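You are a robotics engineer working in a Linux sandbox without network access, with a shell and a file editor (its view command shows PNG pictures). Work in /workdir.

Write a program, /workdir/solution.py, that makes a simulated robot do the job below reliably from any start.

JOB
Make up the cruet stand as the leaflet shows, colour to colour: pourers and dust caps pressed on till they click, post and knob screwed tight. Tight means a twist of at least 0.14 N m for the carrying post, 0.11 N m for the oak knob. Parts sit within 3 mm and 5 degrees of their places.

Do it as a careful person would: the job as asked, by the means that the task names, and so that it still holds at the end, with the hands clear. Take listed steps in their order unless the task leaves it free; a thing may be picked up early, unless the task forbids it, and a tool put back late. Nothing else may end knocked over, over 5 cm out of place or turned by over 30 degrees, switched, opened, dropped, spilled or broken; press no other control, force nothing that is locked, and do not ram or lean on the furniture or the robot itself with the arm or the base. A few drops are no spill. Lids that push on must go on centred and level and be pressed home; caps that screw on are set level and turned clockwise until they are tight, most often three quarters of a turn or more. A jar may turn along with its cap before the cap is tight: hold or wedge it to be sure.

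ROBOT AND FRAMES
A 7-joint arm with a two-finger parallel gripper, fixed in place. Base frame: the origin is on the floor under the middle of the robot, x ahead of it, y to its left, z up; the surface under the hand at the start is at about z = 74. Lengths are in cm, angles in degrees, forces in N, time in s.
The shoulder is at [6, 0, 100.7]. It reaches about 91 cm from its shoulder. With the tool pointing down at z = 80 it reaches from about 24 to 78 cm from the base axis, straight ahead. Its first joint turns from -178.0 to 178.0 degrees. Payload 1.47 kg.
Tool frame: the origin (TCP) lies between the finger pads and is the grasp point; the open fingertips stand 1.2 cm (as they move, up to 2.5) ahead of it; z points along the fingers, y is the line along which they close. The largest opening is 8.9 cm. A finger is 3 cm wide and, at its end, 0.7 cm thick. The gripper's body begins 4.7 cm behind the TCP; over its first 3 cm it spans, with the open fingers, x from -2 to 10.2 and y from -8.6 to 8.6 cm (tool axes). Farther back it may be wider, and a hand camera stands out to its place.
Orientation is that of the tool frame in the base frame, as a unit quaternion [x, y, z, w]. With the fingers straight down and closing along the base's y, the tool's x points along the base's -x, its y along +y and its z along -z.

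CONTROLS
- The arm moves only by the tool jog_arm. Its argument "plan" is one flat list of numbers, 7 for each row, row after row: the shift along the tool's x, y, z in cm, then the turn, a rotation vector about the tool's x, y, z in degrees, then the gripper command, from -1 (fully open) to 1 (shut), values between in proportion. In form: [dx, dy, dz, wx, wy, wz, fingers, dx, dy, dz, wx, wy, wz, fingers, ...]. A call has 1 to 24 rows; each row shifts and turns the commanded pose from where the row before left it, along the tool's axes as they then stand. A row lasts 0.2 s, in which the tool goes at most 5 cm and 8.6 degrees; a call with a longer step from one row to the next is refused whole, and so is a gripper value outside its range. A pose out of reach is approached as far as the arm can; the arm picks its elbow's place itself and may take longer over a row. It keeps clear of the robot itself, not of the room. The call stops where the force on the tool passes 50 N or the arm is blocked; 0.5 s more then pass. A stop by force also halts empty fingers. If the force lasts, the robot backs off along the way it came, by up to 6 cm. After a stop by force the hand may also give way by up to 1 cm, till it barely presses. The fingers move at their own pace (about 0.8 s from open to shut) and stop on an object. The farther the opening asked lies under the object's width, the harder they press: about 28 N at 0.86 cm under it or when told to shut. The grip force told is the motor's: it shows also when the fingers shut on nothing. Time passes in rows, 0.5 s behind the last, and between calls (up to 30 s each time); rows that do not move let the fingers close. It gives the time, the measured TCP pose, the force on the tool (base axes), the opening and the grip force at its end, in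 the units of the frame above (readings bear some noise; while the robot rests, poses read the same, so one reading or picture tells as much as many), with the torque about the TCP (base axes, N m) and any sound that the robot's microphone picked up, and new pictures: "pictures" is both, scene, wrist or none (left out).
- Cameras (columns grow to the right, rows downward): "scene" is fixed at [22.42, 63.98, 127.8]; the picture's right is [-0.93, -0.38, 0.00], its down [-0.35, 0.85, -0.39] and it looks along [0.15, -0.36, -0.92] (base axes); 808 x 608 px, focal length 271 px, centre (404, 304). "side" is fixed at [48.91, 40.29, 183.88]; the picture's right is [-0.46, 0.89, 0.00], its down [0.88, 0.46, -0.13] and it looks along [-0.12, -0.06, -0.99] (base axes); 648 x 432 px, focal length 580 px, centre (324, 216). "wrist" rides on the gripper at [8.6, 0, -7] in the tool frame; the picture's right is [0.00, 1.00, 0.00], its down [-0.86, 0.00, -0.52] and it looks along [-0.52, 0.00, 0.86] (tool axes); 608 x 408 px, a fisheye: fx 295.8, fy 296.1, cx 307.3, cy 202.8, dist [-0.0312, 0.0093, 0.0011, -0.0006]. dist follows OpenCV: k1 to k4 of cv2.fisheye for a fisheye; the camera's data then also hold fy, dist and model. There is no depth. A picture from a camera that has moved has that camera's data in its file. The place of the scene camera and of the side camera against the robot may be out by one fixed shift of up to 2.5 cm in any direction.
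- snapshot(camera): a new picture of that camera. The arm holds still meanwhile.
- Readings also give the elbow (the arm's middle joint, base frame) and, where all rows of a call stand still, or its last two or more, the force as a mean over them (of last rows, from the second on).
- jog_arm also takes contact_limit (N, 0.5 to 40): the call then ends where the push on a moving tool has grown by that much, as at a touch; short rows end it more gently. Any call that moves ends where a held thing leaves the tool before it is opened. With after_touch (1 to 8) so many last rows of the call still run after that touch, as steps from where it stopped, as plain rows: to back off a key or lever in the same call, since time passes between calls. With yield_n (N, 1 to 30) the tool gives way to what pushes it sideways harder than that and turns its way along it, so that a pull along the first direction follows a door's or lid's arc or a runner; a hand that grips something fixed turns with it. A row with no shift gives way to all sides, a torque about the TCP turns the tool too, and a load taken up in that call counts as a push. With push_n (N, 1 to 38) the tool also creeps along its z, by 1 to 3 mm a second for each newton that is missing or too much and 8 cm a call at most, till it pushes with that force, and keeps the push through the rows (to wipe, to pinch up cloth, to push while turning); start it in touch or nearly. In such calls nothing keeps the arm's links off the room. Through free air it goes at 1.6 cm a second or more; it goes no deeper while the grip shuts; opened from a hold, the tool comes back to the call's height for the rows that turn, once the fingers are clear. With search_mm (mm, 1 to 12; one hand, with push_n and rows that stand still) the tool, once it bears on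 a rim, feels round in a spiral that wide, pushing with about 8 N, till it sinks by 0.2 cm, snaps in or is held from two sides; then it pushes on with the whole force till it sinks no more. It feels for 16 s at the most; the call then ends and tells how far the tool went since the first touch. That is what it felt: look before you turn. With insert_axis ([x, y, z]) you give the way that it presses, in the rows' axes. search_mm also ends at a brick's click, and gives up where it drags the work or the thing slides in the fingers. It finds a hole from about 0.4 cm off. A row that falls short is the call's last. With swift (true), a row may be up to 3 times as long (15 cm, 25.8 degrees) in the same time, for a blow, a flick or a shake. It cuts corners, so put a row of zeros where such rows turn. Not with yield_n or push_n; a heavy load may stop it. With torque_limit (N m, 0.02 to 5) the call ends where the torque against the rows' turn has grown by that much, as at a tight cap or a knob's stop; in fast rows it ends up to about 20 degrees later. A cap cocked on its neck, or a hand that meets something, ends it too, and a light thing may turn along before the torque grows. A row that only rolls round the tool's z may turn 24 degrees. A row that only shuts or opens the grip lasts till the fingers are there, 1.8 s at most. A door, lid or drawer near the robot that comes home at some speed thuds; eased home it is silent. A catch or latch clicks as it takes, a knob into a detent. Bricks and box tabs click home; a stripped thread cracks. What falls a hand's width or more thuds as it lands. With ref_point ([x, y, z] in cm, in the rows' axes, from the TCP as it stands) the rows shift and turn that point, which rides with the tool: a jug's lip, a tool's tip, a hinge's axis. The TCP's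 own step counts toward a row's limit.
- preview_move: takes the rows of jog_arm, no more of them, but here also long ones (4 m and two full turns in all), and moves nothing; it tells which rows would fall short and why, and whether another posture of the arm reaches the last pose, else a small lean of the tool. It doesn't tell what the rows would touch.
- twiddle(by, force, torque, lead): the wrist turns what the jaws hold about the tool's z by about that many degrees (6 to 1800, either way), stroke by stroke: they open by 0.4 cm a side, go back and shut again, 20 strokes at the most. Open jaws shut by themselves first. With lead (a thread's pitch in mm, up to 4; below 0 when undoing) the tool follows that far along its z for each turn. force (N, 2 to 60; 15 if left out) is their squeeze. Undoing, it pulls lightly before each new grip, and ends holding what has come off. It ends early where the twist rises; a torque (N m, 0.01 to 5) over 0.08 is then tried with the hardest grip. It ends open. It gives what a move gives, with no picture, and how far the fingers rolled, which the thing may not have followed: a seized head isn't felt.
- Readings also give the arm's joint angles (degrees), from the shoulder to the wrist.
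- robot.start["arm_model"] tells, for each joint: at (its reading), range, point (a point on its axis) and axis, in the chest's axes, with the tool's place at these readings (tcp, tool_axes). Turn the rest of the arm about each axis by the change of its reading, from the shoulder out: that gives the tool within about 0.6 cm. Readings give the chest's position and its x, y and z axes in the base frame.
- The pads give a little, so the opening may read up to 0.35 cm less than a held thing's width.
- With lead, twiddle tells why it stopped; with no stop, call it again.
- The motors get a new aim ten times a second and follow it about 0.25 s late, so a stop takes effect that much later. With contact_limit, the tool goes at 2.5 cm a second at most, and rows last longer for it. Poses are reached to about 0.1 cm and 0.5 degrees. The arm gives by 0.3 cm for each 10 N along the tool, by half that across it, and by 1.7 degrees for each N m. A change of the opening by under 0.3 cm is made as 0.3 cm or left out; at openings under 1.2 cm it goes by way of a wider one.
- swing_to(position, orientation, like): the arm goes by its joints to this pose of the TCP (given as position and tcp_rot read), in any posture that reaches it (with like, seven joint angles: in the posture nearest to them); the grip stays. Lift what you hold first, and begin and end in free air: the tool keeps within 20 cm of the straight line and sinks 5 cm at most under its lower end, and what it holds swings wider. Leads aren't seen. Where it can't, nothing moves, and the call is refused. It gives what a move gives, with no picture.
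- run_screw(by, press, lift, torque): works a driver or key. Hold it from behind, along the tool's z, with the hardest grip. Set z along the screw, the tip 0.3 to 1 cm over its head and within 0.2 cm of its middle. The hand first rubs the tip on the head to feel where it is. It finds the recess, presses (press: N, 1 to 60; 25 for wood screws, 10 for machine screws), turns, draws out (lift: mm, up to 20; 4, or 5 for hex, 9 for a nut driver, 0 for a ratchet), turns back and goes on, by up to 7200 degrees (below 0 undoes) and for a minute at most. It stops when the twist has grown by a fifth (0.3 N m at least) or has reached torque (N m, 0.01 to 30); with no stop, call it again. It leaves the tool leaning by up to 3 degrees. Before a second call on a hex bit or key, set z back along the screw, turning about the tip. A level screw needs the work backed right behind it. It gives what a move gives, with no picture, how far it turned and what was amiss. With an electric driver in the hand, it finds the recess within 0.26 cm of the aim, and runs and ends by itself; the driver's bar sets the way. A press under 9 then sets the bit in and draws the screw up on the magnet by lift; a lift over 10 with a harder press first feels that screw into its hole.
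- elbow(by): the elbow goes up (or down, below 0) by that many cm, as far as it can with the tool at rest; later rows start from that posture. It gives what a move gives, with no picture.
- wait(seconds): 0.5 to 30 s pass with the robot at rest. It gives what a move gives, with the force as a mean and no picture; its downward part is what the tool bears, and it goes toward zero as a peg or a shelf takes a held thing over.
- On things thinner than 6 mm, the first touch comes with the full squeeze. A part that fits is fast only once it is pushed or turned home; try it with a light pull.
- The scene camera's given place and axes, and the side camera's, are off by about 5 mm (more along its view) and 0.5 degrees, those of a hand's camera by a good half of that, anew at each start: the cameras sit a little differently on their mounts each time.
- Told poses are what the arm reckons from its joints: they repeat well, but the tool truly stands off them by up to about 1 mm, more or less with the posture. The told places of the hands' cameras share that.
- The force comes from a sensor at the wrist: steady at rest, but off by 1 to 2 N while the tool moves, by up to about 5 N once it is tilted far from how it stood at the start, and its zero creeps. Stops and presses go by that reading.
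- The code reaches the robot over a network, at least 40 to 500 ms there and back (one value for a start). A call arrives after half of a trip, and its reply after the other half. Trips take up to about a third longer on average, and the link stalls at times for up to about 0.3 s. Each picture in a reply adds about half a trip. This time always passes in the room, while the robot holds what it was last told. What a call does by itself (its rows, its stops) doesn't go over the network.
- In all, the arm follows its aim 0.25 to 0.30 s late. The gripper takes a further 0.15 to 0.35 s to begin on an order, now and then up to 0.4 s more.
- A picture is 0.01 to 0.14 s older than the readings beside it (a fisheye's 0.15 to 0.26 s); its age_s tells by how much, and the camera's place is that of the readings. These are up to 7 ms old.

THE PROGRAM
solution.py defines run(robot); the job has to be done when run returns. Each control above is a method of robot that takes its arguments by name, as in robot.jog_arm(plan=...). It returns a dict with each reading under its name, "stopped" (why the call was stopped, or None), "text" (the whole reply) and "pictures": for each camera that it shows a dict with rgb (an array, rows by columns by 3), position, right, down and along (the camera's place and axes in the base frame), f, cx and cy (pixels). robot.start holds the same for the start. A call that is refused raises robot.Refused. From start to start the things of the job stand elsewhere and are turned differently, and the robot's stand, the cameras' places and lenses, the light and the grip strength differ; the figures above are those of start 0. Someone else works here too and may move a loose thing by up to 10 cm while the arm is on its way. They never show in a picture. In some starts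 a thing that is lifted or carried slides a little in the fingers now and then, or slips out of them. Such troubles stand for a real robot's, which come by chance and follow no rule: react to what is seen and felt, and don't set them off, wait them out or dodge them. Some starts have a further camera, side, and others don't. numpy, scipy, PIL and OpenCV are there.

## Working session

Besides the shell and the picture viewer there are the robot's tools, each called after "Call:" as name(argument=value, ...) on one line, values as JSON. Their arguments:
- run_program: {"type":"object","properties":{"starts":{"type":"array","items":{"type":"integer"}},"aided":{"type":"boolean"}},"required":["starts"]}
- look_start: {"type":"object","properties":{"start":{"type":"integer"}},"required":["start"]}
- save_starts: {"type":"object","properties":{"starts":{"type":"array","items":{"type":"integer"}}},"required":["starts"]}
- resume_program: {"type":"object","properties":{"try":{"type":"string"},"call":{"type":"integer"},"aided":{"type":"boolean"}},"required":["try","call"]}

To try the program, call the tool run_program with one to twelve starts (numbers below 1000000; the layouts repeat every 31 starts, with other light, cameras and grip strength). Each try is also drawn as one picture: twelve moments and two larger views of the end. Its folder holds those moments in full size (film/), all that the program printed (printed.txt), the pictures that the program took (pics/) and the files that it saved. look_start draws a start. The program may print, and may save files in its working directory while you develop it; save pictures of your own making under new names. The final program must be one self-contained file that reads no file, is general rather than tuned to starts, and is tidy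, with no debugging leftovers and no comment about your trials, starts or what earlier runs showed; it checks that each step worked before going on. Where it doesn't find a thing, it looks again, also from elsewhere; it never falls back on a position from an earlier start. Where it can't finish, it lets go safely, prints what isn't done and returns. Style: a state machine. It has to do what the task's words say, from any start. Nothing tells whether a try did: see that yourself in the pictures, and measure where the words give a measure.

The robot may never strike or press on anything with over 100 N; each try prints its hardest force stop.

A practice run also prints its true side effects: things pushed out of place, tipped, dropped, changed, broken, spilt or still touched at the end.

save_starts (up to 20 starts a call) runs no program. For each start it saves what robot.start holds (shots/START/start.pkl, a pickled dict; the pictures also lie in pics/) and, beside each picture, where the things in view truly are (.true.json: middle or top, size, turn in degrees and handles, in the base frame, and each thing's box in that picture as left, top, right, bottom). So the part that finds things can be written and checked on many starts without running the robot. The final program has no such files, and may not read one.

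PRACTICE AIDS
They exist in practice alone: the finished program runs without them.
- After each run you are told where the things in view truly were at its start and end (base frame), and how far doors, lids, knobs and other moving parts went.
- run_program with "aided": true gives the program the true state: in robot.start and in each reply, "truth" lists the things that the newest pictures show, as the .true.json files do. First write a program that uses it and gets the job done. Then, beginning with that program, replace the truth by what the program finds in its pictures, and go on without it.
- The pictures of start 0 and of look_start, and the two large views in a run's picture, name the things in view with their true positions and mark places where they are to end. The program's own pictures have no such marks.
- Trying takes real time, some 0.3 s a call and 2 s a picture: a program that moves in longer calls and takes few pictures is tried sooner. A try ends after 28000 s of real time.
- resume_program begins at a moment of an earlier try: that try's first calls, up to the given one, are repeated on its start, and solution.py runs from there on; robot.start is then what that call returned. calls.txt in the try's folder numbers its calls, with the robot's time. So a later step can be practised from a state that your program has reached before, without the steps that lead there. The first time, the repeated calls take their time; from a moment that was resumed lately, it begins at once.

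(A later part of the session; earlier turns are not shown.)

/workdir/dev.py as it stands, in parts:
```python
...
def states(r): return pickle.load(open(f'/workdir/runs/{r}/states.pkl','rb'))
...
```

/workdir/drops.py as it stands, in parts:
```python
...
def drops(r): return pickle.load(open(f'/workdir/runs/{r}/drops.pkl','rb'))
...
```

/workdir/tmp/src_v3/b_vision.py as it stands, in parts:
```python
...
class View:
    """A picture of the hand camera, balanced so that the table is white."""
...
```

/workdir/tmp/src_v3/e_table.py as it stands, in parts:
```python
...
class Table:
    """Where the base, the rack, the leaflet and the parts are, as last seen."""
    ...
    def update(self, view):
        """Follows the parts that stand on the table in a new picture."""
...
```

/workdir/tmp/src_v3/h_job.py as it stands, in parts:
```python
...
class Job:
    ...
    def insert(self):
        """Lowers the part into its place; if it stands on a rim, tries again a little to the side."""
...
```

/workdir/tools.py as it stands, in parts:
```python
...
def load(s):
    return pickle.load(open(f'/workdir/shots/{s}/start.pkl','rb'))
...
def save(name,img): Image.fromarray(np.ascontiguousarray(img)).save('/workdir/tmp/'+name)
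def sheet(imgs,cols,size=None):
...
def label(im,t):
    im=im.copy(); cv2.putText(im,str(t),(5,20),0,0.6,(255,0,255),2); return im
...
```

Call:
run_program(starts=[1,2,3,4,5,6,7,8,9,10,11,12], aided=true)

```text
start 1: the program ran to its end; ended at 277 s after 96 calls; force stops 2, the hardest at 54 N; side effects: none; picture: runs/044_start1/film.png
truly, at the start (base frame, cm): marble cruet base middle [6.2, 57.8, 76.1], turned 87.0 degrees; olive oil cruet middle [-16.9, 52.8, 80.9], turned 179.0 degrees; cork drip collar middle [49.3, 33.6, 74.5], turned 36.0 degrees; sunflower oil cruet middle [-7.6, 38.6, 80.9], turned 157.0 degrees; cork drip collar middle [27.1, 48.6, 74.5], turned -180.0 degrees; wine vinegar cruet middle [0.5, 40.4, 80.9], turned -19.0 degrees; cork drip collar middle [36.9, 29.1, 74.5], turned -13.0 degrees; rice vinegar cruet middle [24.2, 41.9, 80.9], turned 161.0 degrees; cork drip collar middle [41.8, 49.6, 74.5], turned 171.0 degrees; carrying post middle [46.6, 58.4, 84.7], turned -90.0 degrees; green pourer middle [32.3, 58.3, 79.0], turned 0.0 degrees; green dust cap middle [21.4, 62.3, 74.9], turned -20.0 degrees; yellow pourer middle [41.3, 58.3, 79.0], turned 0.0 degrees; yellow dust cap middle [39.3, 71.1, 74.9], turned -95.0 degrees; red pourer middle [27.8, 58.2, 79.0], turned 0.0 degrees; red dust cap middle [54.5, 59.0, 74.9], turned 165.0 degrees
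truly, at the end (base frame, cm): marble cruet base middle [6.2, 57.8, 76.1], turned 87.0 degrees; olive oil cruet middle [34.8, 40.9, 76.4], turned 94.0 degrees; cork drip collar middle [49.3, 33.6, 74.5], turned 36.0 degrees; sunflower oil cruet middle [48.7, 45.7, 76.4], turned 69.0 degrees; cork drip collar middle [27.1, 48.6, 74.5], turned -180.0 degrees; wine vinegar cruet middle [0.5, 40.4, 80.9], turned -19.0 degrees; cork drip collar middle [36.9, 29.1, 74.5], turned -13.0 degrees; rice vinegar cruet middle [24.2, 41.9, 80.9], turned 161.0 degrees; cork drip collar middle [41.8, 49.6, 74.5], turned 171.0 degrees; carrying post middle [15.4, 51.6, 77.4], turned 91.0 degrees; green pourer middle [32.3, 58.3, 79.0], turned 0.0 degrees; green dust cap middle [21.4, 62.3, 74.9], turned -20.0 degrees; yellow pourer middle [41.3, 58.3, 79.0], turned 0.0 degrees; yellow dust cap middle [39.3, 71.1, 74.9], turned -95.0 degrees; red pourer middle [27.8, 58.3, 79.0], turned 0.0 degrees; red dust cap middle [54.5, 59.0, 74.9], turned 165.0 degrees
post [21.95 55.68 74.  ] {'name': 'carrying post', 'centre': [15.4, 51.6, 77.4], 'size': [2.4, 2.4, 20.4], 'yaw': 91.0, 'tilt': 86, 'foot_top_z': [75.2, 79.7]} 
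cruet (green) [44.13 41.59 74.  ] {'name': 'olive oil cruet', 'centre': [34.8, 40.9, 76.4], 'size': [4.8, 4.8, 13.8], 'yaw': 94.0, 'tilt': 90, 'foot_top_z': [73.2, 79.6]} 
cruet (yellow) [57.67 42.16 74.  ] {'name': 'sunflower oil cruet', 'centre': [48.7, 45.7, 76.4], 'size': [4.8, 4.8, 13.8], 'yaw': 69.0, 'tilt': 90, 'foot_top_z': [73.0, 79.8]}

start 2: the program ran to its end; ended at 273 s after 93 calls; force stops 1, the hardest at 53 N; side effects: none; picture: runs/044_start2/film.png
truly, at the start (base frame, cm): marble cruet base middle [12.3, 57.7, 76.1], turned -2.0 degrees; olive oil cruet middle [-16.2, 43.9, 80.9], turned -164.0 degrees; cork drip collar middle [36.2, 71.2, 74.5], turned 93.0 degrees; sunflower oil cruet middle [-5.1, 41.1, 80.9], turned 86.0 degrees; cork drip collar middle [33.3, 42.3, 74.5], turned -130.0 degrees; wine vinegar cruet middle [-10.9, 57.4, 80.9], turned 149.0 degrees; cork drip collar middle [43.7, 46.2, 74.5], turned 81.0 degrees; rice vinegar cruet middle [-3.6, 52.4, 80.9], turned 90.0 degrees; cork drip collar middle [41.5, 54.0, 74.5], turned 20.0 degrees; carrying post middle [45.3, 62.6, 84.7], turned -88.0 degrees; green pourer middle [31.0, 62.2, 79.0], turned 2.0 degrees; green dust cap middle [22.7, 43.6, 74.9], turned 111.0 degrees; yellow pourer middle [40.0, 62.5, 79.0], turned 2.0 degrees; yellow dust cap middle [32.3, 35.9, 74.9], turned 164.0 degrees; red pourer middle [26.5, 62.1, 79.0], turned 2.0 degrees; red dust cap middle [53.2, 60.4, 74.9], turned 119.0 degrees
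truly, at the end (base frame, cm): marble cruet base middle [12.3, 57.7, 76.1], turned -2.0 degrees; olive oil cruet middle [-16.2, 43.9, 80.9], turned -164.0 degrees; cork drip collar middle [36.2, 71.2, 74.5], turned 93.0 degrees; sunflower oil cruet middle [-5.1, 41.1, 80.9], turned 86.0 degrees; cork drip collar middle [33.3, 42.3, 74.5], turned -130.0 degrees; wine vinegar cruet middle [-0.6, 55.0, 76.4], turned -160.0 degrees; cork drip collar middle [43.7, 46.2, 74.5], turned 81.0 degrees; rice vinegar cruet middle [48.7, 49.7, 76.4], turned 15.0 degrees; cork drip collar middle [41.5, 54.0, 74.5], turned 20.0 degrees; carrying post middle [24.6, 51.8, 76.7], turned -83.0 degrees; green pourer middle [31.0, 62.2, 79.0], turned 2.0 degrees; green dust cap middle [22.7, 43.6, 74.9], turned 111.0 degrees; yellow pourer middle [40.0, 62.5, 79.0], turned 2.0 degrees; yellow dust cap middle [32.3, 35.9, 74.9], turned 164.0 degrees; red pourer middle [26.5, 62.1, 79.0], turned 2.0 degrees; red dust cap middle [53.2, 60.4, 74.9], turned 119.0 degrees
post [31.43 57.09 74.  ] {'name': 'carrying post', 'centre': [24.6, 51.8, 76.7], 'size': [2.4, 2.4, 20.4], 'yaw': -83.0, 'tilt': 78, 'foot_top_z': [73.2, 80.2]} 
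cruet (red) [-3.23 63.87 74.  ] {'name': 'wine vinegar cruet', 'centre': [-0.6, 55.0, 76.4], 'size': [4.8, 4.8, 13.8], 'yaw': -160.0, 'tilt': 90, 'foot_top_z': [73.6, 79.2]} 
cruet (blue) [46.44 58.78 74.  ] {'name': 'rice vinegar cruet', 'centre': [48.7, 49.7, 76.4], 'size': [4.8, 4.8, 13.8], 'yaw': 15.0, 'tilt': 90, 'foot_top_z': [73.7, 79.1]}

start 3: the program ran to its end; ended at 276 s after 89 calls; force stops 0; side effects: none; picture: runs/044_start3/film.png
truly, at the start (base frame, cm): marble cruet base middle [48.0, 9.5, 76.1], turned 4.0 degrees; olive oil cruet middle [60.5, 34.2, 80.9], turned -12.0 degrees; cork drip collar middle [39.0, -35.1, 74.5], turned -92.0 degrees; sunflower oil cruet middle [42.0, 42.7, 80.9], turned -164.0 degrees; cork drip collar middle [64.1, 2.3, 74.5], turned 21.0 degrees; wine vinegar cruet middle [33.5, 22.8, 80.9], turned 140.0 degrees; cork drip collar middle [47.8, -5.0, 74.5], turned -75.0 degrees; rice vinegar cruet middle [28.9, 35.6, 80.9], turned 175.0 degrees; cork drip collar middle [31.9, -26.0, 74.5], turned -179.0 degrees; carrying post middle [57.5, -27.3, 84.7], turned 180.0 degrees; green pourer middle [57.5, -13.0, 79.0], turned -90.0 degrees; green dust cap middle [39.5, -8.9, 74.9], turned -5.0 degrees; yellow pourer middle [57.5, -22.0, 79.0], turned -90.0 degrees; yellow dust cap middle [69.9, -14.4, 74.9], turned -22.0 degrees; red pourer middle [57.5, -8.5, 79.0], turned -90.0 degrees; red dust cap middle [35.4, 5.1, 74.9], turned -8.0 degrees
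truly, at the end (base frame, cm): marble cruet base middle [48.0, 9.5, 76.1], turned 4.0 degrees; olive oil cruet middle [52.0, 36.2, 76.4], turned -98.0 degrees; cork drip collar middle [39.0, -35.1, 74.5], turned -92.0 degrees; sunflower oil cruet middle [42.0, 42.7, 80.9], turned -164.0 degrees; cork drip collar middle [64.1, 2.3, 74.5], turned 21.0 degrees; wine vinegar cruet middle [33.5, 22.8, 80.9], turned 140.0 degrees; cork drip collar middle [47.0, -4.6, 74.5], turned -78.0 degrees; rice vinegar cruet middle [46.4, -26.2, 76.4], turned 6.0 degrees; cork drip collar middle [31.9, -26.0, 74.5], turned -179.0 degrees; carrying post middle [60.3, -11.1, 77.9], turned -139.0 degrees; green pourer middle [57.5, -13.1, 79.0], turned -94.0 degrees; green dust cap middle [39.5, -8.9, 74.9], turned -5.0 degrees; yellow pourer middle [57.5, -22.1, 79.0], turned -90.0 degrees; yellow dust cap middle [69.9, -14.4, 74.9], turned -22.0 degrees; red pourer middle [57.6, -8.5, 79.0], turned -88.0 degrees; red dust cap middle [35.4, 5.1, 74.9], turned -8.0 degrees
post [49.17 -3.45 74.  ] {'name': 'carrying post', 'centre': [60.3, -11.1, 77.9], 'size': [2.4, 2.4, 20.4], 'yaw': -139.0, 'tilt': 108, 'foot_top_z': [73.3, 82.5]} 
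cruet (green) [61.58 34.77 74.  ] {'name': 'olive oil cruet', 'centre': [52.0, 36.2, 76.4], 'size': [4.8, 4.8, 13.8], 'yaw': -98.0, 'tilt': 90, 'foot_top_z': [73.1, 79.8]} 
cruet (blue) [ 47.45 -35.88  74.  ] {'name': 'rice vinegar cruet', 'centre': [46.4, -26.2, 76.4], 'size': [4.8, 4.8, 13.8], 'yaw': 6.0, 'tilt': 90, 'foot_top_z': [73.2, 79.6]}

start 4: the program ran to its end; ended at 298 s after 93 calls; force stops 1, the hardest at 54 N; side effects: none; picture: runs/044_start4/film.png
truly, at the start (base frame, cm): marble cruet base middle [34.8, 40.7, 76.1], turned -134.0 degrees; olive oil cruet middle [8.2, 55.4, 80.9], turned 37.0 degrees; cork drip collar middle [36.9, 23.2, 74.5], turned -52.0 degrees; sunflower oil cruet middle [12.7, 42.2, 80.9], turned 54.0 degrees; cork drip collar middle [43.7, 9.1, 74.5], turned -57.0 degrees; wine vinegar cruet middle [23.5, 59.4, 80.9], turned 101.0 degrees; cork drip collar middle [53.4, 6.8, 74.5], turned 55.0 degrees; rice vinegar cruet middle [18.6, 48.3, 80.9], turned 158.0 degrees; cork drip collar middle [58.3, 23.1, 74.5], turned -141.0 degrees; carrying post middle [70.6, 25.9, 84.7], turned -126.0 degrees; green pourer middle [59.0, 34.3, 79.0], turned -36.0 degrees; green dust cap middle [44.1, 24.0, 74.9], turned 96.0 degrees; yellow pourer middle [66.3, 29.0, 79.0], turned -36.0 degrees; yellow dust cap middle [78.3, 23.3, 74.9], turned -145.0 degrees; red pourer middle [55.3, 36.9, 79.0], turned -36.0 degrees; red dust cap middle [21.3, 31.6, 74.9], turned 11.0 degrees
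truly, at the end (base frame, cm): marble cruet base middle [34.8, 40.7, 76.1], turned -134.0 degrees; olive oil cruet middle [8.2, 55.4, 80.9], turned 37.0 degrees; cork drip collar middle [36.9, 23.2, 74.5], turned -52.0 degrees; sunflower oil cruet middle [12.7, 42.2, 80.9], turned 54.0 degrees; cork drip collar middle [43.7, 9.1, 74.5], turned -57.0 degrees; wine vinegar cruet middle [50.5, 30.1, 80.9], turned -2.0 degrees; cork drip collar middle [53.4, 6.8, 74.5], turned 55.0 degrees; rice vinegar cruet middle [17.6, 52.6, 80.9], turned -140.0 degrees; cork drip collar middle [57.5, 23.6, 74.5], turned -156.0 degrees; carrying post middle [54.1, 17.5, 74.9], turned 125.0 degrees; green pourer middle [59.0, 34.3, 79.0], turned -36.0 degrees; green dust cap middle [44.1, 24.0, 74.9], turned 96.0 degrees; yellow pourer middle [66.3, 29.0, 79.0], turned -36.0 degrees; yellow dust cap middle [78.3, 23.3, 74.9], turned -145.0 degrees; red pourer middle [55.3, 36.9, 79.0], turned -36.0 degrees; red dust cap middle [21.3, 31.6, 74.9], turned 11.0 degrees
post [60.48 25.54 74.  ] {'name': 'carrying post', 'centre': [54.1, 17.5, 74.9], 'size': [2.4, 2.4, 20.4], 'yaw': 125.0, 'tilt': 88, 'foot_top_z': [73.1, 76.8]} 
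cruet (blue) [16.58 53.8  74.  ] {'name': 'rice vinegar cruet', 'centre': [17.6, 52.6, 80.9], 'size': [4.8, 4.8, 13.8], 'yaw': -140.0, 'tilt': 0, 'foot_top_z': [74.0, 87.8]} 
cruet (red) [51.76 29.25 74.  ] {'name': 'wine vinegar cruet', 'centre': [50.5, 30.1, 80.9], 'size': [4.8, 4.8, 13.8], 'yaw': -2.0, 'tilt': 0, 'foot_top_z': [74.0, 87.8]}

start 5: the program ran to its end; ended at 275 s after 91 calls; force stops 1, the hardest at 55 N; side effects: none; picture: runs/044_start5/film.png
truly, at the start (base frame, cm): marble cruet base middle [1.8, 49.6, 76.1], turned -171.0 degrees; olive oil cruet middle [-16.9, 55.7, 80.9], turned -25.0 degrees; cork drip collar middle [19.7, 37.8, 74.5], turned 94.0 degrees; sunflower oil cruet middle [-5.1, 33.0, 80.9], turned 5.0 degrees; cork drip collar middle [12.9, 31.0, 74.5], turned 143.0 degrees; wine vinegar cruet middle [-26.0, 48.7, 80.9], turned -152.0 degrees; cork drip collar middle [41.8, 35.1, 74.5], turned -155.0 degrees; rice vinegar cruet middle [3.1, 29.8, 80.9], turned -85.0 degrees; cork drip collar middle [54.4, 49.6, 74.5], turned 96.0 degrees; carrying post middle [35.9, 46.1, 84.7], turned -113.0 degrees; green pourer middle [22.8, 51.8, 79.0], turned -23.0 degrees; green dust cap middle [32.8, 61.1, 74.9], turned -143.0 degrees; yellow pourer middle [31.1, 48.2, 79.0], turned -23.0 degrees; yellow dust cap middle [34.3, 32.1, 74.9], turned -135.0 degrees; red pourer middle [18.7, 53.6, 79.0], turned -23.0 degrees; red dust cap middle [42.8, 42.5, 74.9], turned -179.0 degrees
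truly, at the end (base frame, cm): marble cruet base middle [1.8, 49.6, 76.1], turned -171.0 degrees; olive oil cruet middle [29.7, 43.7, 80.9], turned -121.0 degrees; cork drip collar middle [19.7, 37.8, 74.5], turned 94.0 degrees; sunflower oil cruet middle [-5.1, 33.0, 80.9], turned 5.0 degrees; cork drip collar middle [12.9, 31.0, 74.5], turned 143.0 degrees; wine vinegar cruet middle [-26.0, 48.7, 80.9], turned -152.0 degrees; cork drip collar middle [41.8, 35.1, 74.5], turned -155.0 degrees; rice vinegar cruet middle [45.2, 52.3, 76.4], turned 27.0 degrees; cork drip collar middle [54.4, 49.6, 74.5], turned 96.0 degrees; carrying post middle [10.3, 41.3, 74.9], turned -79.0 degrees; green pourer middle [23.0, 52.0, 79.0], turned -22.0 degrees; green dust cap middle [32.8, 61.1, 74.9], turned -143.0 degrees; yellow pourer middle [31.3, 48.7, 79.0], turned -22.0 degrees; yellow dust cap middle [34.3, 32.1, 74.9], turned -135.0 degrees; red pourer middle [18.8, 53.7, 79.0], turned -21.0 degrees; red dust cap middle [42.8, 42.5, 74.9], turned -179.0 degrees
post [19.85 44.03 74.  ] {'name': 'carrying post', 'centre': [10.3, 41.3, 74.9], 'size': [2.4, 2.4, 20.4], 'yaw': -79.0, 'tilt': 88, 'foot_top_z': [73.1, 76.8]} 
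cruet (blue) [40.88 60.75 74.  ] {'name': 'rice vinegar cruet', 'centre': [45.2, 52.3, 76.4], 'size': [4.8, 4.8, 13.8], 'yaw': 27.0, 'tilt': 90, 'foot_top_z': [74.0, 78.9]} 
cruet (green) [31.31 44.42 74.  ] {'name': 'olive oil cruet', 'centre': [29.7, 43.7, 80.9], 'size': [4.8, 4.8, 13.8], 'yaw': -121.0, 'tilt': 0, 'foot_top_z': [74.0, 87.8]}

start 6: the program ran to its end; ended at 310 s after 93 calls; force stops 1, the hardest at 54 N; side effects: none; picture: runs/044_start6/film.png
truly, at the start (base frame, cm): marble cruet base middle [4.0, 44.7, 76.1], turned -81.0 degrees; olive oil cruet middle [-35.2, 55.5, 80.9], turned -106.0 degrees; cork drip collar middle [26.1, 29.5, 74.5], turned -179.0 degrees; sunflower oil cruet middle [-14.8, 59.6, 80.9], turned -13.0 degrees; cork drip collar middle [33.2, 36.4, 74.5], turned -112.0 degrees; wine vinegar cruet middle [-11.1, 41.8, 80.9], turned 51.0 degrees; cork drip collar middle [52.6, 57.6, 74.5], turned 126.0 degrees; rice vinegar cruet middle [-15.5, 29.2, 80.9], turned 47.0 degrees; cork drip collar middle [42.6, 43.7, 74.5], turned -122.0 degrees; carrying post middle [44.6, 56.6, 84.7], turned -92.0 degrees; green pourer middle [30.3, 57.1, 79.0], turned -2.0 degrees; green dust cap middle [50.0, 32.8, 74.9], turned 84.0 degrees; yellow pourer middle [39.3, 56.8, 79.0], turned -2.0 degrees; yellow dust cap middle [3.3, 31.8, 74.9], turned -62.0 degrees; red pourer middle [25.8, 57.3, 79.0], turned -2.0 degrees; red dust cap middle [22.2, 34.0, 74.9], turned 92.0 degrees
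truly, at the end (base frame, cm): marble cruet base middle [4.0, 44.7, 76.1], turned -81.0 degrees; olive oil cruet middle [-35.2, 55.5, 80.9], turned -106.0 degrees; cork drip collar middle [26.1, 29.5, 74.5], turned -179.0 degrees; sunflower oil cruet middle [12.8, 60.4, 76.4], turned 20.0 degrees; cork drip collar middle [33.2, 36.4, 74.5], turned -112.0 degrees; wine vinegar cruet middle [44.8, 38.3, 76.4], turned -70.0 degrees; cork drip collar middle [52.6, 57.6, 74.5], turned 126.0 degrees; rice vinegar cruet middle [-15.5, 29.2, 80.9], turned 47.0 degrees; cork drip collar middle [42.6, 43.7, 74.5], turned -122.0 degrees; carrying post middle [23.8, 45.9, 74.9], turned 102.0 degrees; green pourer middle [30.3, 57.1, 79.0], turned -2.0 degrees; green dust cap middle [50.0, 32.8, 74.9], turned 84.0 degrees; yellow pourer middle [39.3, 56.8, 79.0], turned -2.0 degrees; yellow dust cap middle [3.3, 31.8, 74.9], turned -62.0 degrees; red pourer middle [25.8, 57.3, 79.0], turned -2.0 degrees; red dust cap middle [22.2, 34.0, 74.9], turned 92.0 degrees
post [28.26 48.71 74.  ] {'name': 'carrying post', 'centre': [23.8, 45.9, 74.9], 'size': [2.4, 2.4, 20.4], 'yaw': 102.0, 'tilt': 88, 'foot_top_z': [73.1, 76.8]} 
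cruet (red) [53.7  41.81 74.  ] {'name': 'wine vinegar cruet', 'centre': [44.8, 38.3, 76.4], 'size': [4.8, 4.8, 13.8], 'yaw': -70.0, 'tilt': 90, 'foot_top_z': [73.0, 79.8]} 
cruet (yellow) [ 0.62 63.79 74.  ] {'name': 'sunflower oil cruet', 'centre': [12.8, 60.4, 76.4], 'size': [4.8, 4.8, 13.8], 'yaw': 20.0, 'tilt': 90, 'foot_top_z': [73.2, 79.6]}

start 7: the program ran to its end; ended at 284 s after 97 calls; force stops 1, the hardest at 53 N; side effects: none; picture: runs/044_start7/film.png
truly, at the start (base frame, cm): marble cruet base middle [54.3, 12.8, 76.1], turned -5.0 degrees; olive oil cruet middle [39.5, 28.7, 80.9], turned 76.0 degrees; cork drip collar middle [45.4, -24.0, 74.5], turned -39.0 degrees; sunflower oil cruet middle [55.9, -5.4, 80.9], turned -178.0 degrees; cork drip collar middle [32.1, -27.6, 74.5], turned 105.0 degrees; wine vinegar cruet middle [35.1, 9.3, 80.9], turned 113.0 degrees; cork drip collar middle [42.5, -7.4, 74.5], turned -6.0 degrees; rice vinegar cruet middle [59.8, 32.3, 80.9], turned 168.0 degrees; cork drip collar middle [46.5, -38.0, 74.5], turned 121.0 degrees; carrying post middle [64.9, -39.3, 84.7], turned -167.0 degrees; green pourer middle [61.5, -25.4, 79.0], turned -77.0 degrees; green dust cap middle [40.8, -34.4, 74.9], turned -32.0 degrees; yellow pourer middle [63.6, -34.1, 79.0], turned -77.0 degrees; yellow dust cap middle [32.7, -42.6, 74.9], turned 43.0 degrees; red pourer middle [60.5, -21.0, 79.0], turned -77.0 degrees; red dust cap middle [29.0, -45.9, 74.9], turned -20.0 degrees
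truly, at the end (base frame, cm): marble cruet base middle [54.3, 12.8, 76.1], turned -5.0 degrees; olive oil cruet middle [46.7, 29.4, 76.4], turned 107.0 degrees; cork drip collar middle [45.4, -24.0, 74.5], turned -39.0 degrees; sunflower oil cruet middle [55.9, -5.4, 80.9], turned -178.0 degrees; cork drip collar middle [32.1, -27.6, 74.5], turned 105.0 degrees; wine vinegar cruet middle [35.1, 9.3, 80.9], turned 113.0 degrees; cork drip collar middle [42.5, -7.4, 74.5], turned -6.0 degrees; rice vinegar cruet middle [46.8, -15.8, 76.4], turned 101.0 degrees; cork drip collar middle [46.5, -38.0, 74.5], turned 121.0 degrees; carrying post middle [42.6, -35.5, 74.9], turned 98.0 degrees; green pourer middle [61.5, -25.4, 79.0], turned -77.0 degrees; green dust cap middle [37.3, -60.7, 74.9], turned -27.0 degrees; yellow pourer middle [63.6, -34.1, 79.0], turned -77.0 degrees; yellow dust cap middle [32.7, -42.6, 74.9], turned 43.0 degrees; red pourer middle [60.5, -21.0, 79.0], turned -77.0 degrees; red dust cap middle [29.0, -45.9, 74.9], turned -20.0 degrees
post [ 52.01 -28.96  74.  ] {'name': 'carrying post', 'centre': [42.6, -35.5, 74.9], 'size': [2.4, 2.4, 20.4], 'yaw': 98.0, 'tilt': 88, 'foot_top_z': [73.1, 76.8]} 
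cruet (green) [55.16 32.06 74.  ] {'name': 'olive oil cruet', 'centre': [46.7, 29.4, 76.4], 'size': [4.8, 4.8, 13.8], 'yaw': 107.0, 'tilt': 90, 'foot_top_z': [73.1, 79.8]} 
cruet (blue) [ 55.76 -14.05  74.  ] {'name': 'rice vinegar cruet', 'centre': [46.8, -15.8, 76.4], 'size': [4.8, 4.8, 13.8], 'yaw': 101.0, 'tilt': 90, 'foot_top_z': [73.0, 79.8]}

start 8: the program ran to its end; ended at 291 s after 92 calls; force stops 2, the hardest at 58 N; side effects: none; picture: runs/044_start8/film.png
truly, at the start (base frame, cm): marble cruet base middle [12.0, 49.0, 76.1], turned 0.0 degrees; olive oil cruet middle [-10.0, 49.2, 80.9], turned 10.0 degrees; cork drip collar middle [34.6, 40.9, 74.5], turned -88.0 degrees; sunflower oil cruet middle [14.6, 64.5, 80.9], turned 146.0 degrees; cork drip collar middle [44.5, 33.8, 74.5], turned 64.0 degrees; wine vinegar cruet middle [-3.2, 62.9, 80.9], turned -12.0 degrees; cork drip collar middle [18.6, 33.6, 74.5], turned 165.0 degrees; rice vinegar cruet middle [-15.7, 60.6, 80.9], turned -96.0 degrees; cork drip collar middle [48.0, 40.9, 74.5], turned 17.0 degrees; carrying post middle [46.4, 63.1, 84.7], turned -87.0 degrees; green pourer middle [32.1, 62.3, 79.0], turned 3.0 degrees; green dust cap middle [13.2, 28.4, 74.9], turned 126.0 degrees; yellow pourer middle [41.1, 62.8, 79.0], turned 3.0 degrees; yellow dust cap middle [21.4, 28.2, 74.9], turned 127.0 degrees; red pourer middle [27.6, 62.0, 79.0], turned 3.0 degrees; red dust cap middle [31.7, 36.1, 74.9], turned 163.0 degrees
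truly, at the end (base frame, cm): marble cruet base middle [12.0, 49.0, 76.1], turned 0.0 degrees; olive oil cruet middle [-10.0, 49.2, 80.9], turned 10.0 degrees; cork drip collar middle [37.5, 32.6, 74.5], turned -9.0 degrees; sunflower oil cruet middle [50.6, 50.1, 76.4], turned -126.0 degrees; cork drip collar middle [44.5, 33.8, 74.5], turned 64.0 degrees; wine vinegar cruet middle [-3.2, 62.9, 80.9], turned -12.0 degrees; cork drip collar middle [18.6, 33.6, 74.5], turned 165.0 degrees; rice vinegar cruet middle [32.4, 46.7, 76.4], turned -144.0 degrees; cork drip collar middle [48.0, 40.9, 74.5], turned 17.0 degrees; carrying post middle [5.9, 48.7, 77.5], turned 111.0 degrees; green pourer middle [32.1, 62.3, 79.0], turned 3.0 degrees; green dust cap middle [13.2, 28.4, 74.9], turned 126.0 degrees; yellow pourer middle [41.1, 62.8, 79.0], turned 3.0 degrees; yellow dust cap middle [21.4, 28.2, 74.9], turned 127.0 degrees; red pourer middle [27.6, 62.0, 79.0], turned 3.0 degrees; red dust cap middle [31.7, 36.1, 74.9], turned 163.0 degrees
post [13.61 49.36 74.  ] {'name': 'carrying post', 'centre': [5.9, 48.7, 77.5], 'size': [2.4, 2.4, 20.4], 'yaw': 111.0, 'tilt': 90, 'foot_top_z': [76.0, 79.0]} 
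cruet (blue) [26.31 54.11 74.  ] {'name': 'rice vinegar cruet', 'centre': [32.4, 46.7, 76.4], 'size': [4.8, 4.8, 13.8], 'yaw': -144.0, 'tilt': 90, 'foot_top_z': [73.0, 79.8]} 
cruet (yellow) [42.88 55.93 74.  ] {'name': 'sunflower oil cruet', 'centre': [50.6, 50.1, 76.4], 'size': [4.8, 4.8, 13.8], 'yaw': -126.0, 'tilt': 90, 'foot_top_z': [73.1, 79.7]}

start 9: the program ran to its end; ended at 281 s after 96 calls; force stops 0; side effects: none; picture: runs/044_start9/film.png
truly, at the start (base frame, cm): marble cruet base middle [1.8, 54.2, 76.1], turned 8.0 degrees; olive oil cruet middle [-24.8, 59.5, 80.9], turned 141.0 degrees; cork drip collar middle [37.8, 48.3, 74.5], turned -118.0 degrees; sunflower oil cruet middle [-36.7, 41.8, 80.9], turned -116.0 degrees; cork drip collar middle [45.3, 44.6, 74.5], turned 86.0 degrees; wine vinegar cruet middle [-12.7, 43.3, 80.9], turned 90.0 degrees; cork drip collar middle [2.4, 33.5, 74.5], turned -2.0 degrees; rice vinegar cruet middle [-11.7, 36.1, 80.9], turned 155.0 degrees; cork drip collar middle [12.1, 30.1, 74.5], turned 143.0 degrees; carrying post middle [36.0, 59.6, 84.7], turned -92.0 degrees; green pourer middle [21.7, 60.1, 79.0], turned -2.0 degrees; green dust cap middle [50.0, 45.4, 74.9], turned -55.0 degrees; yellow pourer middle [30.7, 59.8, 79.0], turned -2.0 degrees; yellow dust cap middle [12.8, 39.2, 74.9], turned 31.0 degrees; red pourer middle [17.2, 60.3, 79.0], turned -2.0 degrees; red dust cap middle [14.3, 43.2, 74.9], turned 68.0 degrees
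truly, at the end (base frame, cm): marble cruet base middle [1.8, 54.2, 76.1], turned 8.0 degrees; olive oil cruet middle [-24.8, 59.5, 80.9], turned 141.0 degrees; cork drip collar middle [37.8, 48.3, 74.5], turned -118.0 degrees; sunflower oil cruet middle [20.4, 41.6, 76.4], turned 123.0 degrees; cork drip collar middle [45.3, 44.6, 74.5], turned 86.0 degrees; wine vinegar cruet middle [28.7, 46.3, 80.9], turned 144.0 degrees; cork drip collar middle [2.4, 33.5, 74.5], turned -2.0 degrees; rice vinegar cruet middle [-11.7, 36.1, 80.9], turned 155.0 degrees; cork drip collar middle [12.1, 30.1, 74.5], turned 143.0 degrees; carrying post middle [28.6, 60.8, 77.9], turned 11.0 degrees; green pourer middle [21.7, 60.1, 79.0], turned -2.0 degrees; green dust cap middle [50.0, 45.4, 74.9], turned -55.0 degrees; yellow pourer middle [30.8, 59.8, 79.0], turned -1.0 degrees; yellow dust cap middle [12.8, 39.2, 74.9], turned 31.0 degrees; red pourer middle [17.2, 60.3, 79.0], turned -2.0 degrees; red dust cap middle [14.3, 43.2, 74.9], turned 68.0 degrees
post [23.39 53.59 74.  ] {'name': 'carrying post', 'centre': [28.6, 60.8, 77.9], 'size': [2.4, 2.4, 20.4], 'yaw': 11.0, 'tilt': 90, 'foot_top_z': [76.4, 79.3]} 
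cruet (yellow) [28.48 46.65 74.  ] {'name': 'sunflower oil cruet', 'centre': [20.7, 41.7, 76.4], 'size': [4.8, 4.8, 13.8], 'yaw': 123.0, 'tilt': 90, 'foot_top_z': [73.6, 79.2]} 
cruet (red) [26.93 46.94 74.  ] {'name': 'wine vinegar cruet', 'centre': [28.7, 46.3, 80.9], 'size': [4.8, 4.8, 13.8], 'yaw': 144.0, 'tilt': 0, 'foot_top_z': [74.0, 87.8]}

start 10: the program ran to its end; ended at 272 s after 87 calls; force stops 2, the hardest at 53 N; side effects: none; picture: runs/044_start10/film.png
truly, at the start (base frame, cm): marble cruet base middle [38.8, 43.6, 76.1], turned 41.0 degrees; olive oil cruet middle [31.0, 75.9, 80.9], turned 137.0 degrees; cork drip collar middle [30.0, 29.3, 74.5], turned 84.0 degrees; sunflower oil cruet middle [2.4, 53.9, 80.9], turned 115.0 degrees; cork drip collar middle [50.4, 16.0, 74.5], turned -155.0 degrees; wine vinegar cruet middle [19.9, 60.3, 80.9], turned 103.0 degrees; cork drip collar middle [34.2, 17.9, 74.5], turned 142.0 degrees; rice vinegar cruet middle [31.8, 64.7, 80.9], turned -37.0 degrees; cork drip collar middle [64.1, 9.7, 74.5], turned 73.0 degrees; carrying post middle [68.1, 22.3, 84.7], turned -145.0 degrees; green pourer middle [59.8, 33.9, 79.0], turned -55.0 degrees; green dust cap middle [41.6, 6.8, 74.9], turned -24.0 degrees; yellow pourer middle [65.0, 26.6, 79.0], turned -55.0 degrees; yellow dust cap middle [20.9, 49.7, 74.9], turned 163.0 degrees; red pourer middle [57.2, 37.6, 79.0], turned -55.0 degrees; red dust cap middle [45.6, 21.9, 74.9], turned -99.0 degrees
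truly, at the end (base frame, cm): marble cruet base middle [38.8, 43.6, 76.1], turned 41.0 degrees; olive oil cruet middle [31.0, 75.9, 80.9], turned 137.0 degrees; cork drip collar middle [30.0, 29.3, 74.5], turned 84.0 degrees; sunflower oil cruet middle [9.7, 55.8, 80.9], turned 62.0 degrees; cork drip collar middle [50.4, 16.0, 74.5], turned -155.0 degrees; wine vinegar cruet middle [13.9, 68.1, 80.9], turned 154.0 degrees; cork drip collar middle [34.2, 17.9, 74.5], turned 142.0 degrees; rice vinegar cruet middle [31.8, 64.7, 80.9], turned -37.0 degrees; cork drip collar middle [64.1, 9.7, 74.5], turned 73.0 degrees; carrying post middle [42.8, 29.6, 74.9], turned 77.0 degrees; green pourer middle [59.8, 33.9, 79.0], turned -55.0 degrees; green dust cap middle [41.6, 6.8, 74.9], turned -24.0 degrees; yellow pourer middle [65.0, 26.6, 79.0], turned -55.0 degrees; yellow dust cap middle [20.9, 49.7, 74.9], turned 163.0 degrees; red pourer middle [57.2, 37.6, 79.0], turned -55.0 degrees; red dust cap middle [45.6, 21.9, 74.9], turned -99.0 degrees
post [51.09 26.04 74.  ] {'name': 'carrying post', 'centre': [42.8, 29.6, 74.9], 'size': [2.4, 2.4, 20.4], 'yaw': 77.0, 'tilt': 88, 'foot_top_z': [73.1, 76.8]} 
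cruet (red) [13.07 69.58 74.  ] {'name': 'wine vinegar cruet', 'centre': [13.9, 68.1, 80.9], 'size': [4.8, 4.8, 13.8], 'yaw': 154.0, 'tilt': 0, 'foot_top_z': [74.0, 87.8]} 
cruet (yellow) [11.17 57.03 74.  ] {'name': 'sunflower oil cruet', 'centre': [9.7, 55.8, 80.9], 'size': [4.8, 4.8, 13.8], 'yaw': 62.0, 'tilt': 0, 'foot_top_z': [74.0, 87.8]}

start 11: the program ran to its end; ended at 295 s after 87 calls; force stops 2, the hardest at 53 N; side effects: none; picture: runs/044_start11/film.png
truly, at the start (base frame, cm): marble cruet base middle [41.8, 10.5, 76.1], turned -94.0 degrees; olive oil cruet middle [37.8, 32.8, 80.9], turned 122.0 degrees; cork drip collar middle [31.5, -10.3, 74.5], turned -147.0 degrees; sunflower oil cruet middle [58.9, 11.9, 80.9], turned 59.0 degrees; cork drip collar middle [38.9, -40.2, 74.5], turned 72.0 degrees; wine vinegar cruet middle [63.7, 31.0, 80.9], turned -105.0 degrees; cork drip collar middle [52.3, -26.6, 74.5], turned 95.0 degrees; rice vinegar cruet middle [29.7, 32.7, 80.9], turned -101.0 degrees; cork drip collar middle [34.7, -19.6, 74.5], turned 101.0 degrees; carrying post middle [65.1, -27.2, 84.7], turned -172.0 degrees; green pourer middle [63.0, -13.1, 79.0], turned -82.0 degrees; green dust cap middle [47.7, -40.5, 74.9], turned 16.0 degrees; yellow pourer middle [64.3, -22.0, 79.0], turned -82.0 degrees; yellow dust cap middle [47.2, -5.8, 74.9], turned 127.0 degrees; red pourer middle [62.4, -8.6, 79.0], turned -82.0 degrees; red dust cap middle [52.7, -5.8, 74.9], turned -158.0 degrees
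truly, at the end (base frame, cm): marble cruet base middle [41.8, 10.5, 76.1], turned -94.0 degrees; olive oil cruet middle [37.8, 32.8, 80.9], turned 122.0 degrees; cork drip collar middle [31.5, -10.3, 74.5], turned -147.0 degrees; sunflower oil cruet middle [55.7, -3.0, 76.4], turned -76.0 degrees; cork drip collar middle [38.9, -40.2, 74.5], turned 72.0 degrees; wine vinegar cruet middle [63.7, 31.0, 80.9], turned -105.0 degrees; cork drip collar middle [52.3, -26.6, 74.5], turned 95.0 degrees; rice vinegar cruet middle [52.2, 28.3, 76.4], turned 20.0 degrees; cork drip collar middle [34.7, -19.6, 74.5], turned 101.0 degrees; carrying post middle [42.2, -8.9, 74.9], turned 49.0 degrees; green pourer middle [63.1, -13.2, 79.0], turned -82.0 degrees; green dust cap middle [47.7, -40.5, 74.9], turned 16.0 degrees; yellow pourer middle [64.4, -22.1, 79.0], turned -82.0 degrees; yellow dust cap middle [40.8, -10.2, 74.9], turned 119.0 degrees; red pourer middle [62.4, -8.7, 79.0], turned -82.0 degrees; red dust cap middle [52.3, -8.4, 74.9], turned -167.0 degrees
post [51.92 -9.72 74.  ] {'name': 'carrying post', 'centre': [42.2, -8.9, 74.9], 'size': [2.4, 2.4, 20.4], 'yaw': 49.0, 'tilt': 88, 'foot_top_z': [73.1, 76.8]} 
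cruet (blue) [48.86 37.78 74.  ] {'name': 'rice vinegar cruet', 'centre': [52.2, 28.3, 76.4], 'size': [4.8, 4.8, 13.8], 'yaw': 20.0, 'tilt': 90, 'foot_top_z': [73.2, 79.6]} 
cruet (yellow) [63.99  1.69 74.  ] {'name': 'sunflower oil cruet', 'centre': [55.7, -3.0, 76.4], 'size': [4.8, 4.8, 13.8], 'yaw': -76.0, 'tilt': 90, 'foot_top_z': [73.1, 79.7]}

start 12: the program ran to its end; ended at 305 s after 94 calls; force stops 0; side effects: none; picture: runs/044_start12/film.png
truly, at the start (base frame, cm): marble cruet base middle [50.6, 36.4, 76.1], turned -76.0 degrees; olive oil cruet middle [38.3, 52.9, 80.9], turned 99.0 degrees; cork drip collar middle [39.5, -7.1, 74.5], turned -100.0 degrees; sunflower oil cruet middle [57.2, 66.1, 80.9], turned 106.0 degrees; cork drip collar middle [30.8, 24.0, 74.5], turned 45.0 degrees; wine vinegar cruet middle [32.9, 62.4, 80.9], turned 126.0 degrees; cork drip collar middle [31.1, 10.8, 74.5], turned -86.0 degrees; rice vinegar cruet middle [35.1, 41.0, 80.9], turned 170.0 degrees; cork drip collar middle [72.7, 2.0, 74.5], turned 178.0 degrees; carrying post middle [54.3, -1.0, 84.7], turned 164.0 degrees; green pourer middle [58.2, 12.7, 79.0], turned -106.0 degrees; green dust cap middle [48.4, 19.4, 74.9], turned 57.0 degrees; yellow pourer middle [55.7, 4.1, 79.0], turned -106.0 degrees; yellow dust cap middle [37.0, 27.8, 74.9], turned 4.0 degrees; red pourer middle [59.4, 17.1, 79.0], turned -106.0 degrees; red dust cap middle [39.0, 10.1, 74.9], turned 92.0 degrees
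truly, at the end (base frame, cm): marble cruet base middle [50.6, 36.4, 76.1], turned -76.0 degrees; olive oil cruet middle [38.3, 52.9, 80.9], turned 99.0 degrees; cork drip collar middle [40.0, -8.2, 74.5], turned -94.0 degrees; sunflower oil cruet middle [53.0, 25.1, 80.9], turned 151.0 degrees; cork drip collar middle [30.8, 24.0, 74.5], turned 45.0 degrees; wine vinegar cruet middle [32.9, 62.4, 80.9], turned 126.0 degrees; cork drip collar middle [31.1, 10.8, 74.5], turned -86.0 degrees; rice vinegar cruet middle [64.2, -2.5, 76.4], turned -5.0 degrees; cork drip collar middle [72.7, 2.0, 74.5], turned 178.0 degrees; carrying post middle [41.7, -2.7, 74.9], turned 133.0 degrees; green pourer middle [58.2, 12.7, 79.0], turned -106.0 degrees; green dust cap middle [48.4, 19.4, 74.9], turned 57.0 degrees; yellow pourer middle [55.7, 4.1, 79.0], turned -106.0 degrees; yellow dust cap middle [37.0, 27.8, 74.9], turned 4.0 degrees; red pourer middle [59.4, 17.1, 79.0], turned -106.0 degrees; red dust cap middle [39.0, 10.1, 74.9], turned 92.0 degrees
post [48.34  7.92 74.  ] {'name': 'carrying post', 'centre': [41.7, -2.7, 74.9], 'size': [2.4, 2.4, 20.4], 'yaw': 133.0, 'tilt': 88, 'foot_top_z': [73.1, 76.8]} 
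cruet (yellow) [52.95 26.6  74.  ] {'name': 'sunflower oil cruet', 'centre': [53.0, 25.1, 80.9], 'size': [4.8, 4.8, 13.8], 'yaw': 151.0, 'tilt': 0, 'foot_top_z': [74.0, 87.8]} 
cruet (blue) [64.75  5.49 74.  ] {'name': 'rice vinegar cruet', 'centre': [64.2, -2.5, 76.4], 'size': [4.8, 4.8, 13.8], 'yaw': -5.0, 'tilt': 90, 'foot_top_z': [73.4, 79.4]}
```

```bash
cd /workdir && grep -h -i "force" runs/044_start1/calls.txt | head -5 | cut -c1-250; grep -h -o "<!![^>]*>" runs/044_start{1,2,8}/log.txt | cut -c1-200 | head; cat > tmp/fd.py <<'E'
from dev import *
def data(s,pre='044'): return pickle.load(open(f'/workdir/runs/{pre}_start{s}/drops.pkl','rb'))
def V(d): return View(d['pic'],d['fix'])
def tb(s,d,pre='044'):
    S=states(f'{pre}_start{s}')[d['state']]; t=Table(); vars(t).update(S['table'])
    for p,x in zip(t.parts,S['parts']): vars(p).update(x)
    return t
def true(D,key):
    t=[t for d in D for t in d['truth'] if key in t['name']]
    return t[-1] if t else None
E
./p - <<'E'
import sys; sys.path.insert(0,'tmp')
from fd import *
ims=[]
for s in range(1,13):
    D=data(s); print(s,Counter(d['tag'] for d in D))
    n=[d for d in D if d['tag']=='post near']
    ims.append(label(n[1]['pic']['rgb'],s))
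save('a.png',sheet(ims,3,(500,336)))
E
```

```text
<!! stopped in row 7: the force on the tool passed its limit at 54 N (the readings are from after the stop); the c [23.57, 55.97, 89.75] [0.2, 0.2, 3.2]>
<!! stopped in row 7: the force on the tool passed its limit at 52 N (the readings are from after the stop); the c [20.22, 56.59, 89.23] [0.0, -0.3, -0.4]>
<!! stopped in row 9: the force on the tool passed its limit at 53 N (the readings are from after the stop); the c [32.88, 56.67, 89.72] [-0.1, 0.3, 2.8]>
<!! stopped in row 19: the force on the tool passed its limit at 58 N (the readings are from after the stop); the  [15.81, 51.73, 92.42] [-0.3, -0.4, 2.8]>
<!! stopped in row 7: the force on the tool passed its limit at 50 N (the readings are from after the stop); the c [15.19, 49.57, 92.16] [0.0, -0.9, -0.6]>
1 Counter({'post round': 6, 'cruet round': 6, 'post close': 4, 'green near': 4, 'green close': 4, 'yellow close': 4, 'post near': 2, 'yellow near': 2})
2 Counter({'post round': 6, 'cruet round': 6, 'post close': 4, 'red near': 4, 'red close': 4, 'blue close': 4, 'post near': 3, 'blue near': 2})
3 Counter({'post round': 6, 'cruet round': 6, 'post near': 4, 'post close': 4, 'green near': 4, 'green close': 4, 'blue close': 4, 'blue near': 3})
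4 Counter({'post round': 6, 'cruet round': 6, 'post close': 4, 'blue near': 4, 'blue close': 4, 'red near': 4, 'red close': 4, 'post near': 3})
5 Counter({'post round': 6, 'cruet round': 6, 'post close': 4, 'blue close': 4, 'green near': 4, 'green close': 4, 'post near': 3, 'blue near': 2})
6 Counter({'post round': 6, 'cruet round': 6, 'post close': 4, 'red close': 4, 'yellow near': 4, 'yellow close': 4, 'post near': 3, 'red near': 3})
7 Counter({'post round': 6, 'cruet round': 6, 'post close': 4, 'green near': 4, 'green close': 4, 'blue near': 4, 'blue close': 4, 'post near': 3})
8 Counter({'post round': 6, 'cruet round': 6, 'post close': 4, 'blue near': 4, 'blue close': 4, 'post near': 2, 'yellow near': 2, 'yellow close': 2})
9 Counter({'post round': 6, 'cruet round': 6, 'post near': 4, 'post close': 4, 'yellow near': 4, 'yellow close': 4, 'red near': 4, 'red close': 4})
10 Counter({'post round': 6, 'cruet round': 6, 'post close': 4, 'yellow near': 4, 'yellow close': 4, 'post near': 2, 'red close': 2, 'red near': 1})
11 Counter({'post round': 6, 'cruet round': 6, 'post close': 4, 'blue close': 4, 'yellow near': 4, 'yellow close': 4, 'post near': 2, 'blue near': 1})
12 Counter({'post round': 6, 'cruet round': 6, 'post near': 4, 'post close': 4, 'yellow near': 4, 'yellow close': 4, 'blue near': 4, 'blue close': 4})
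```

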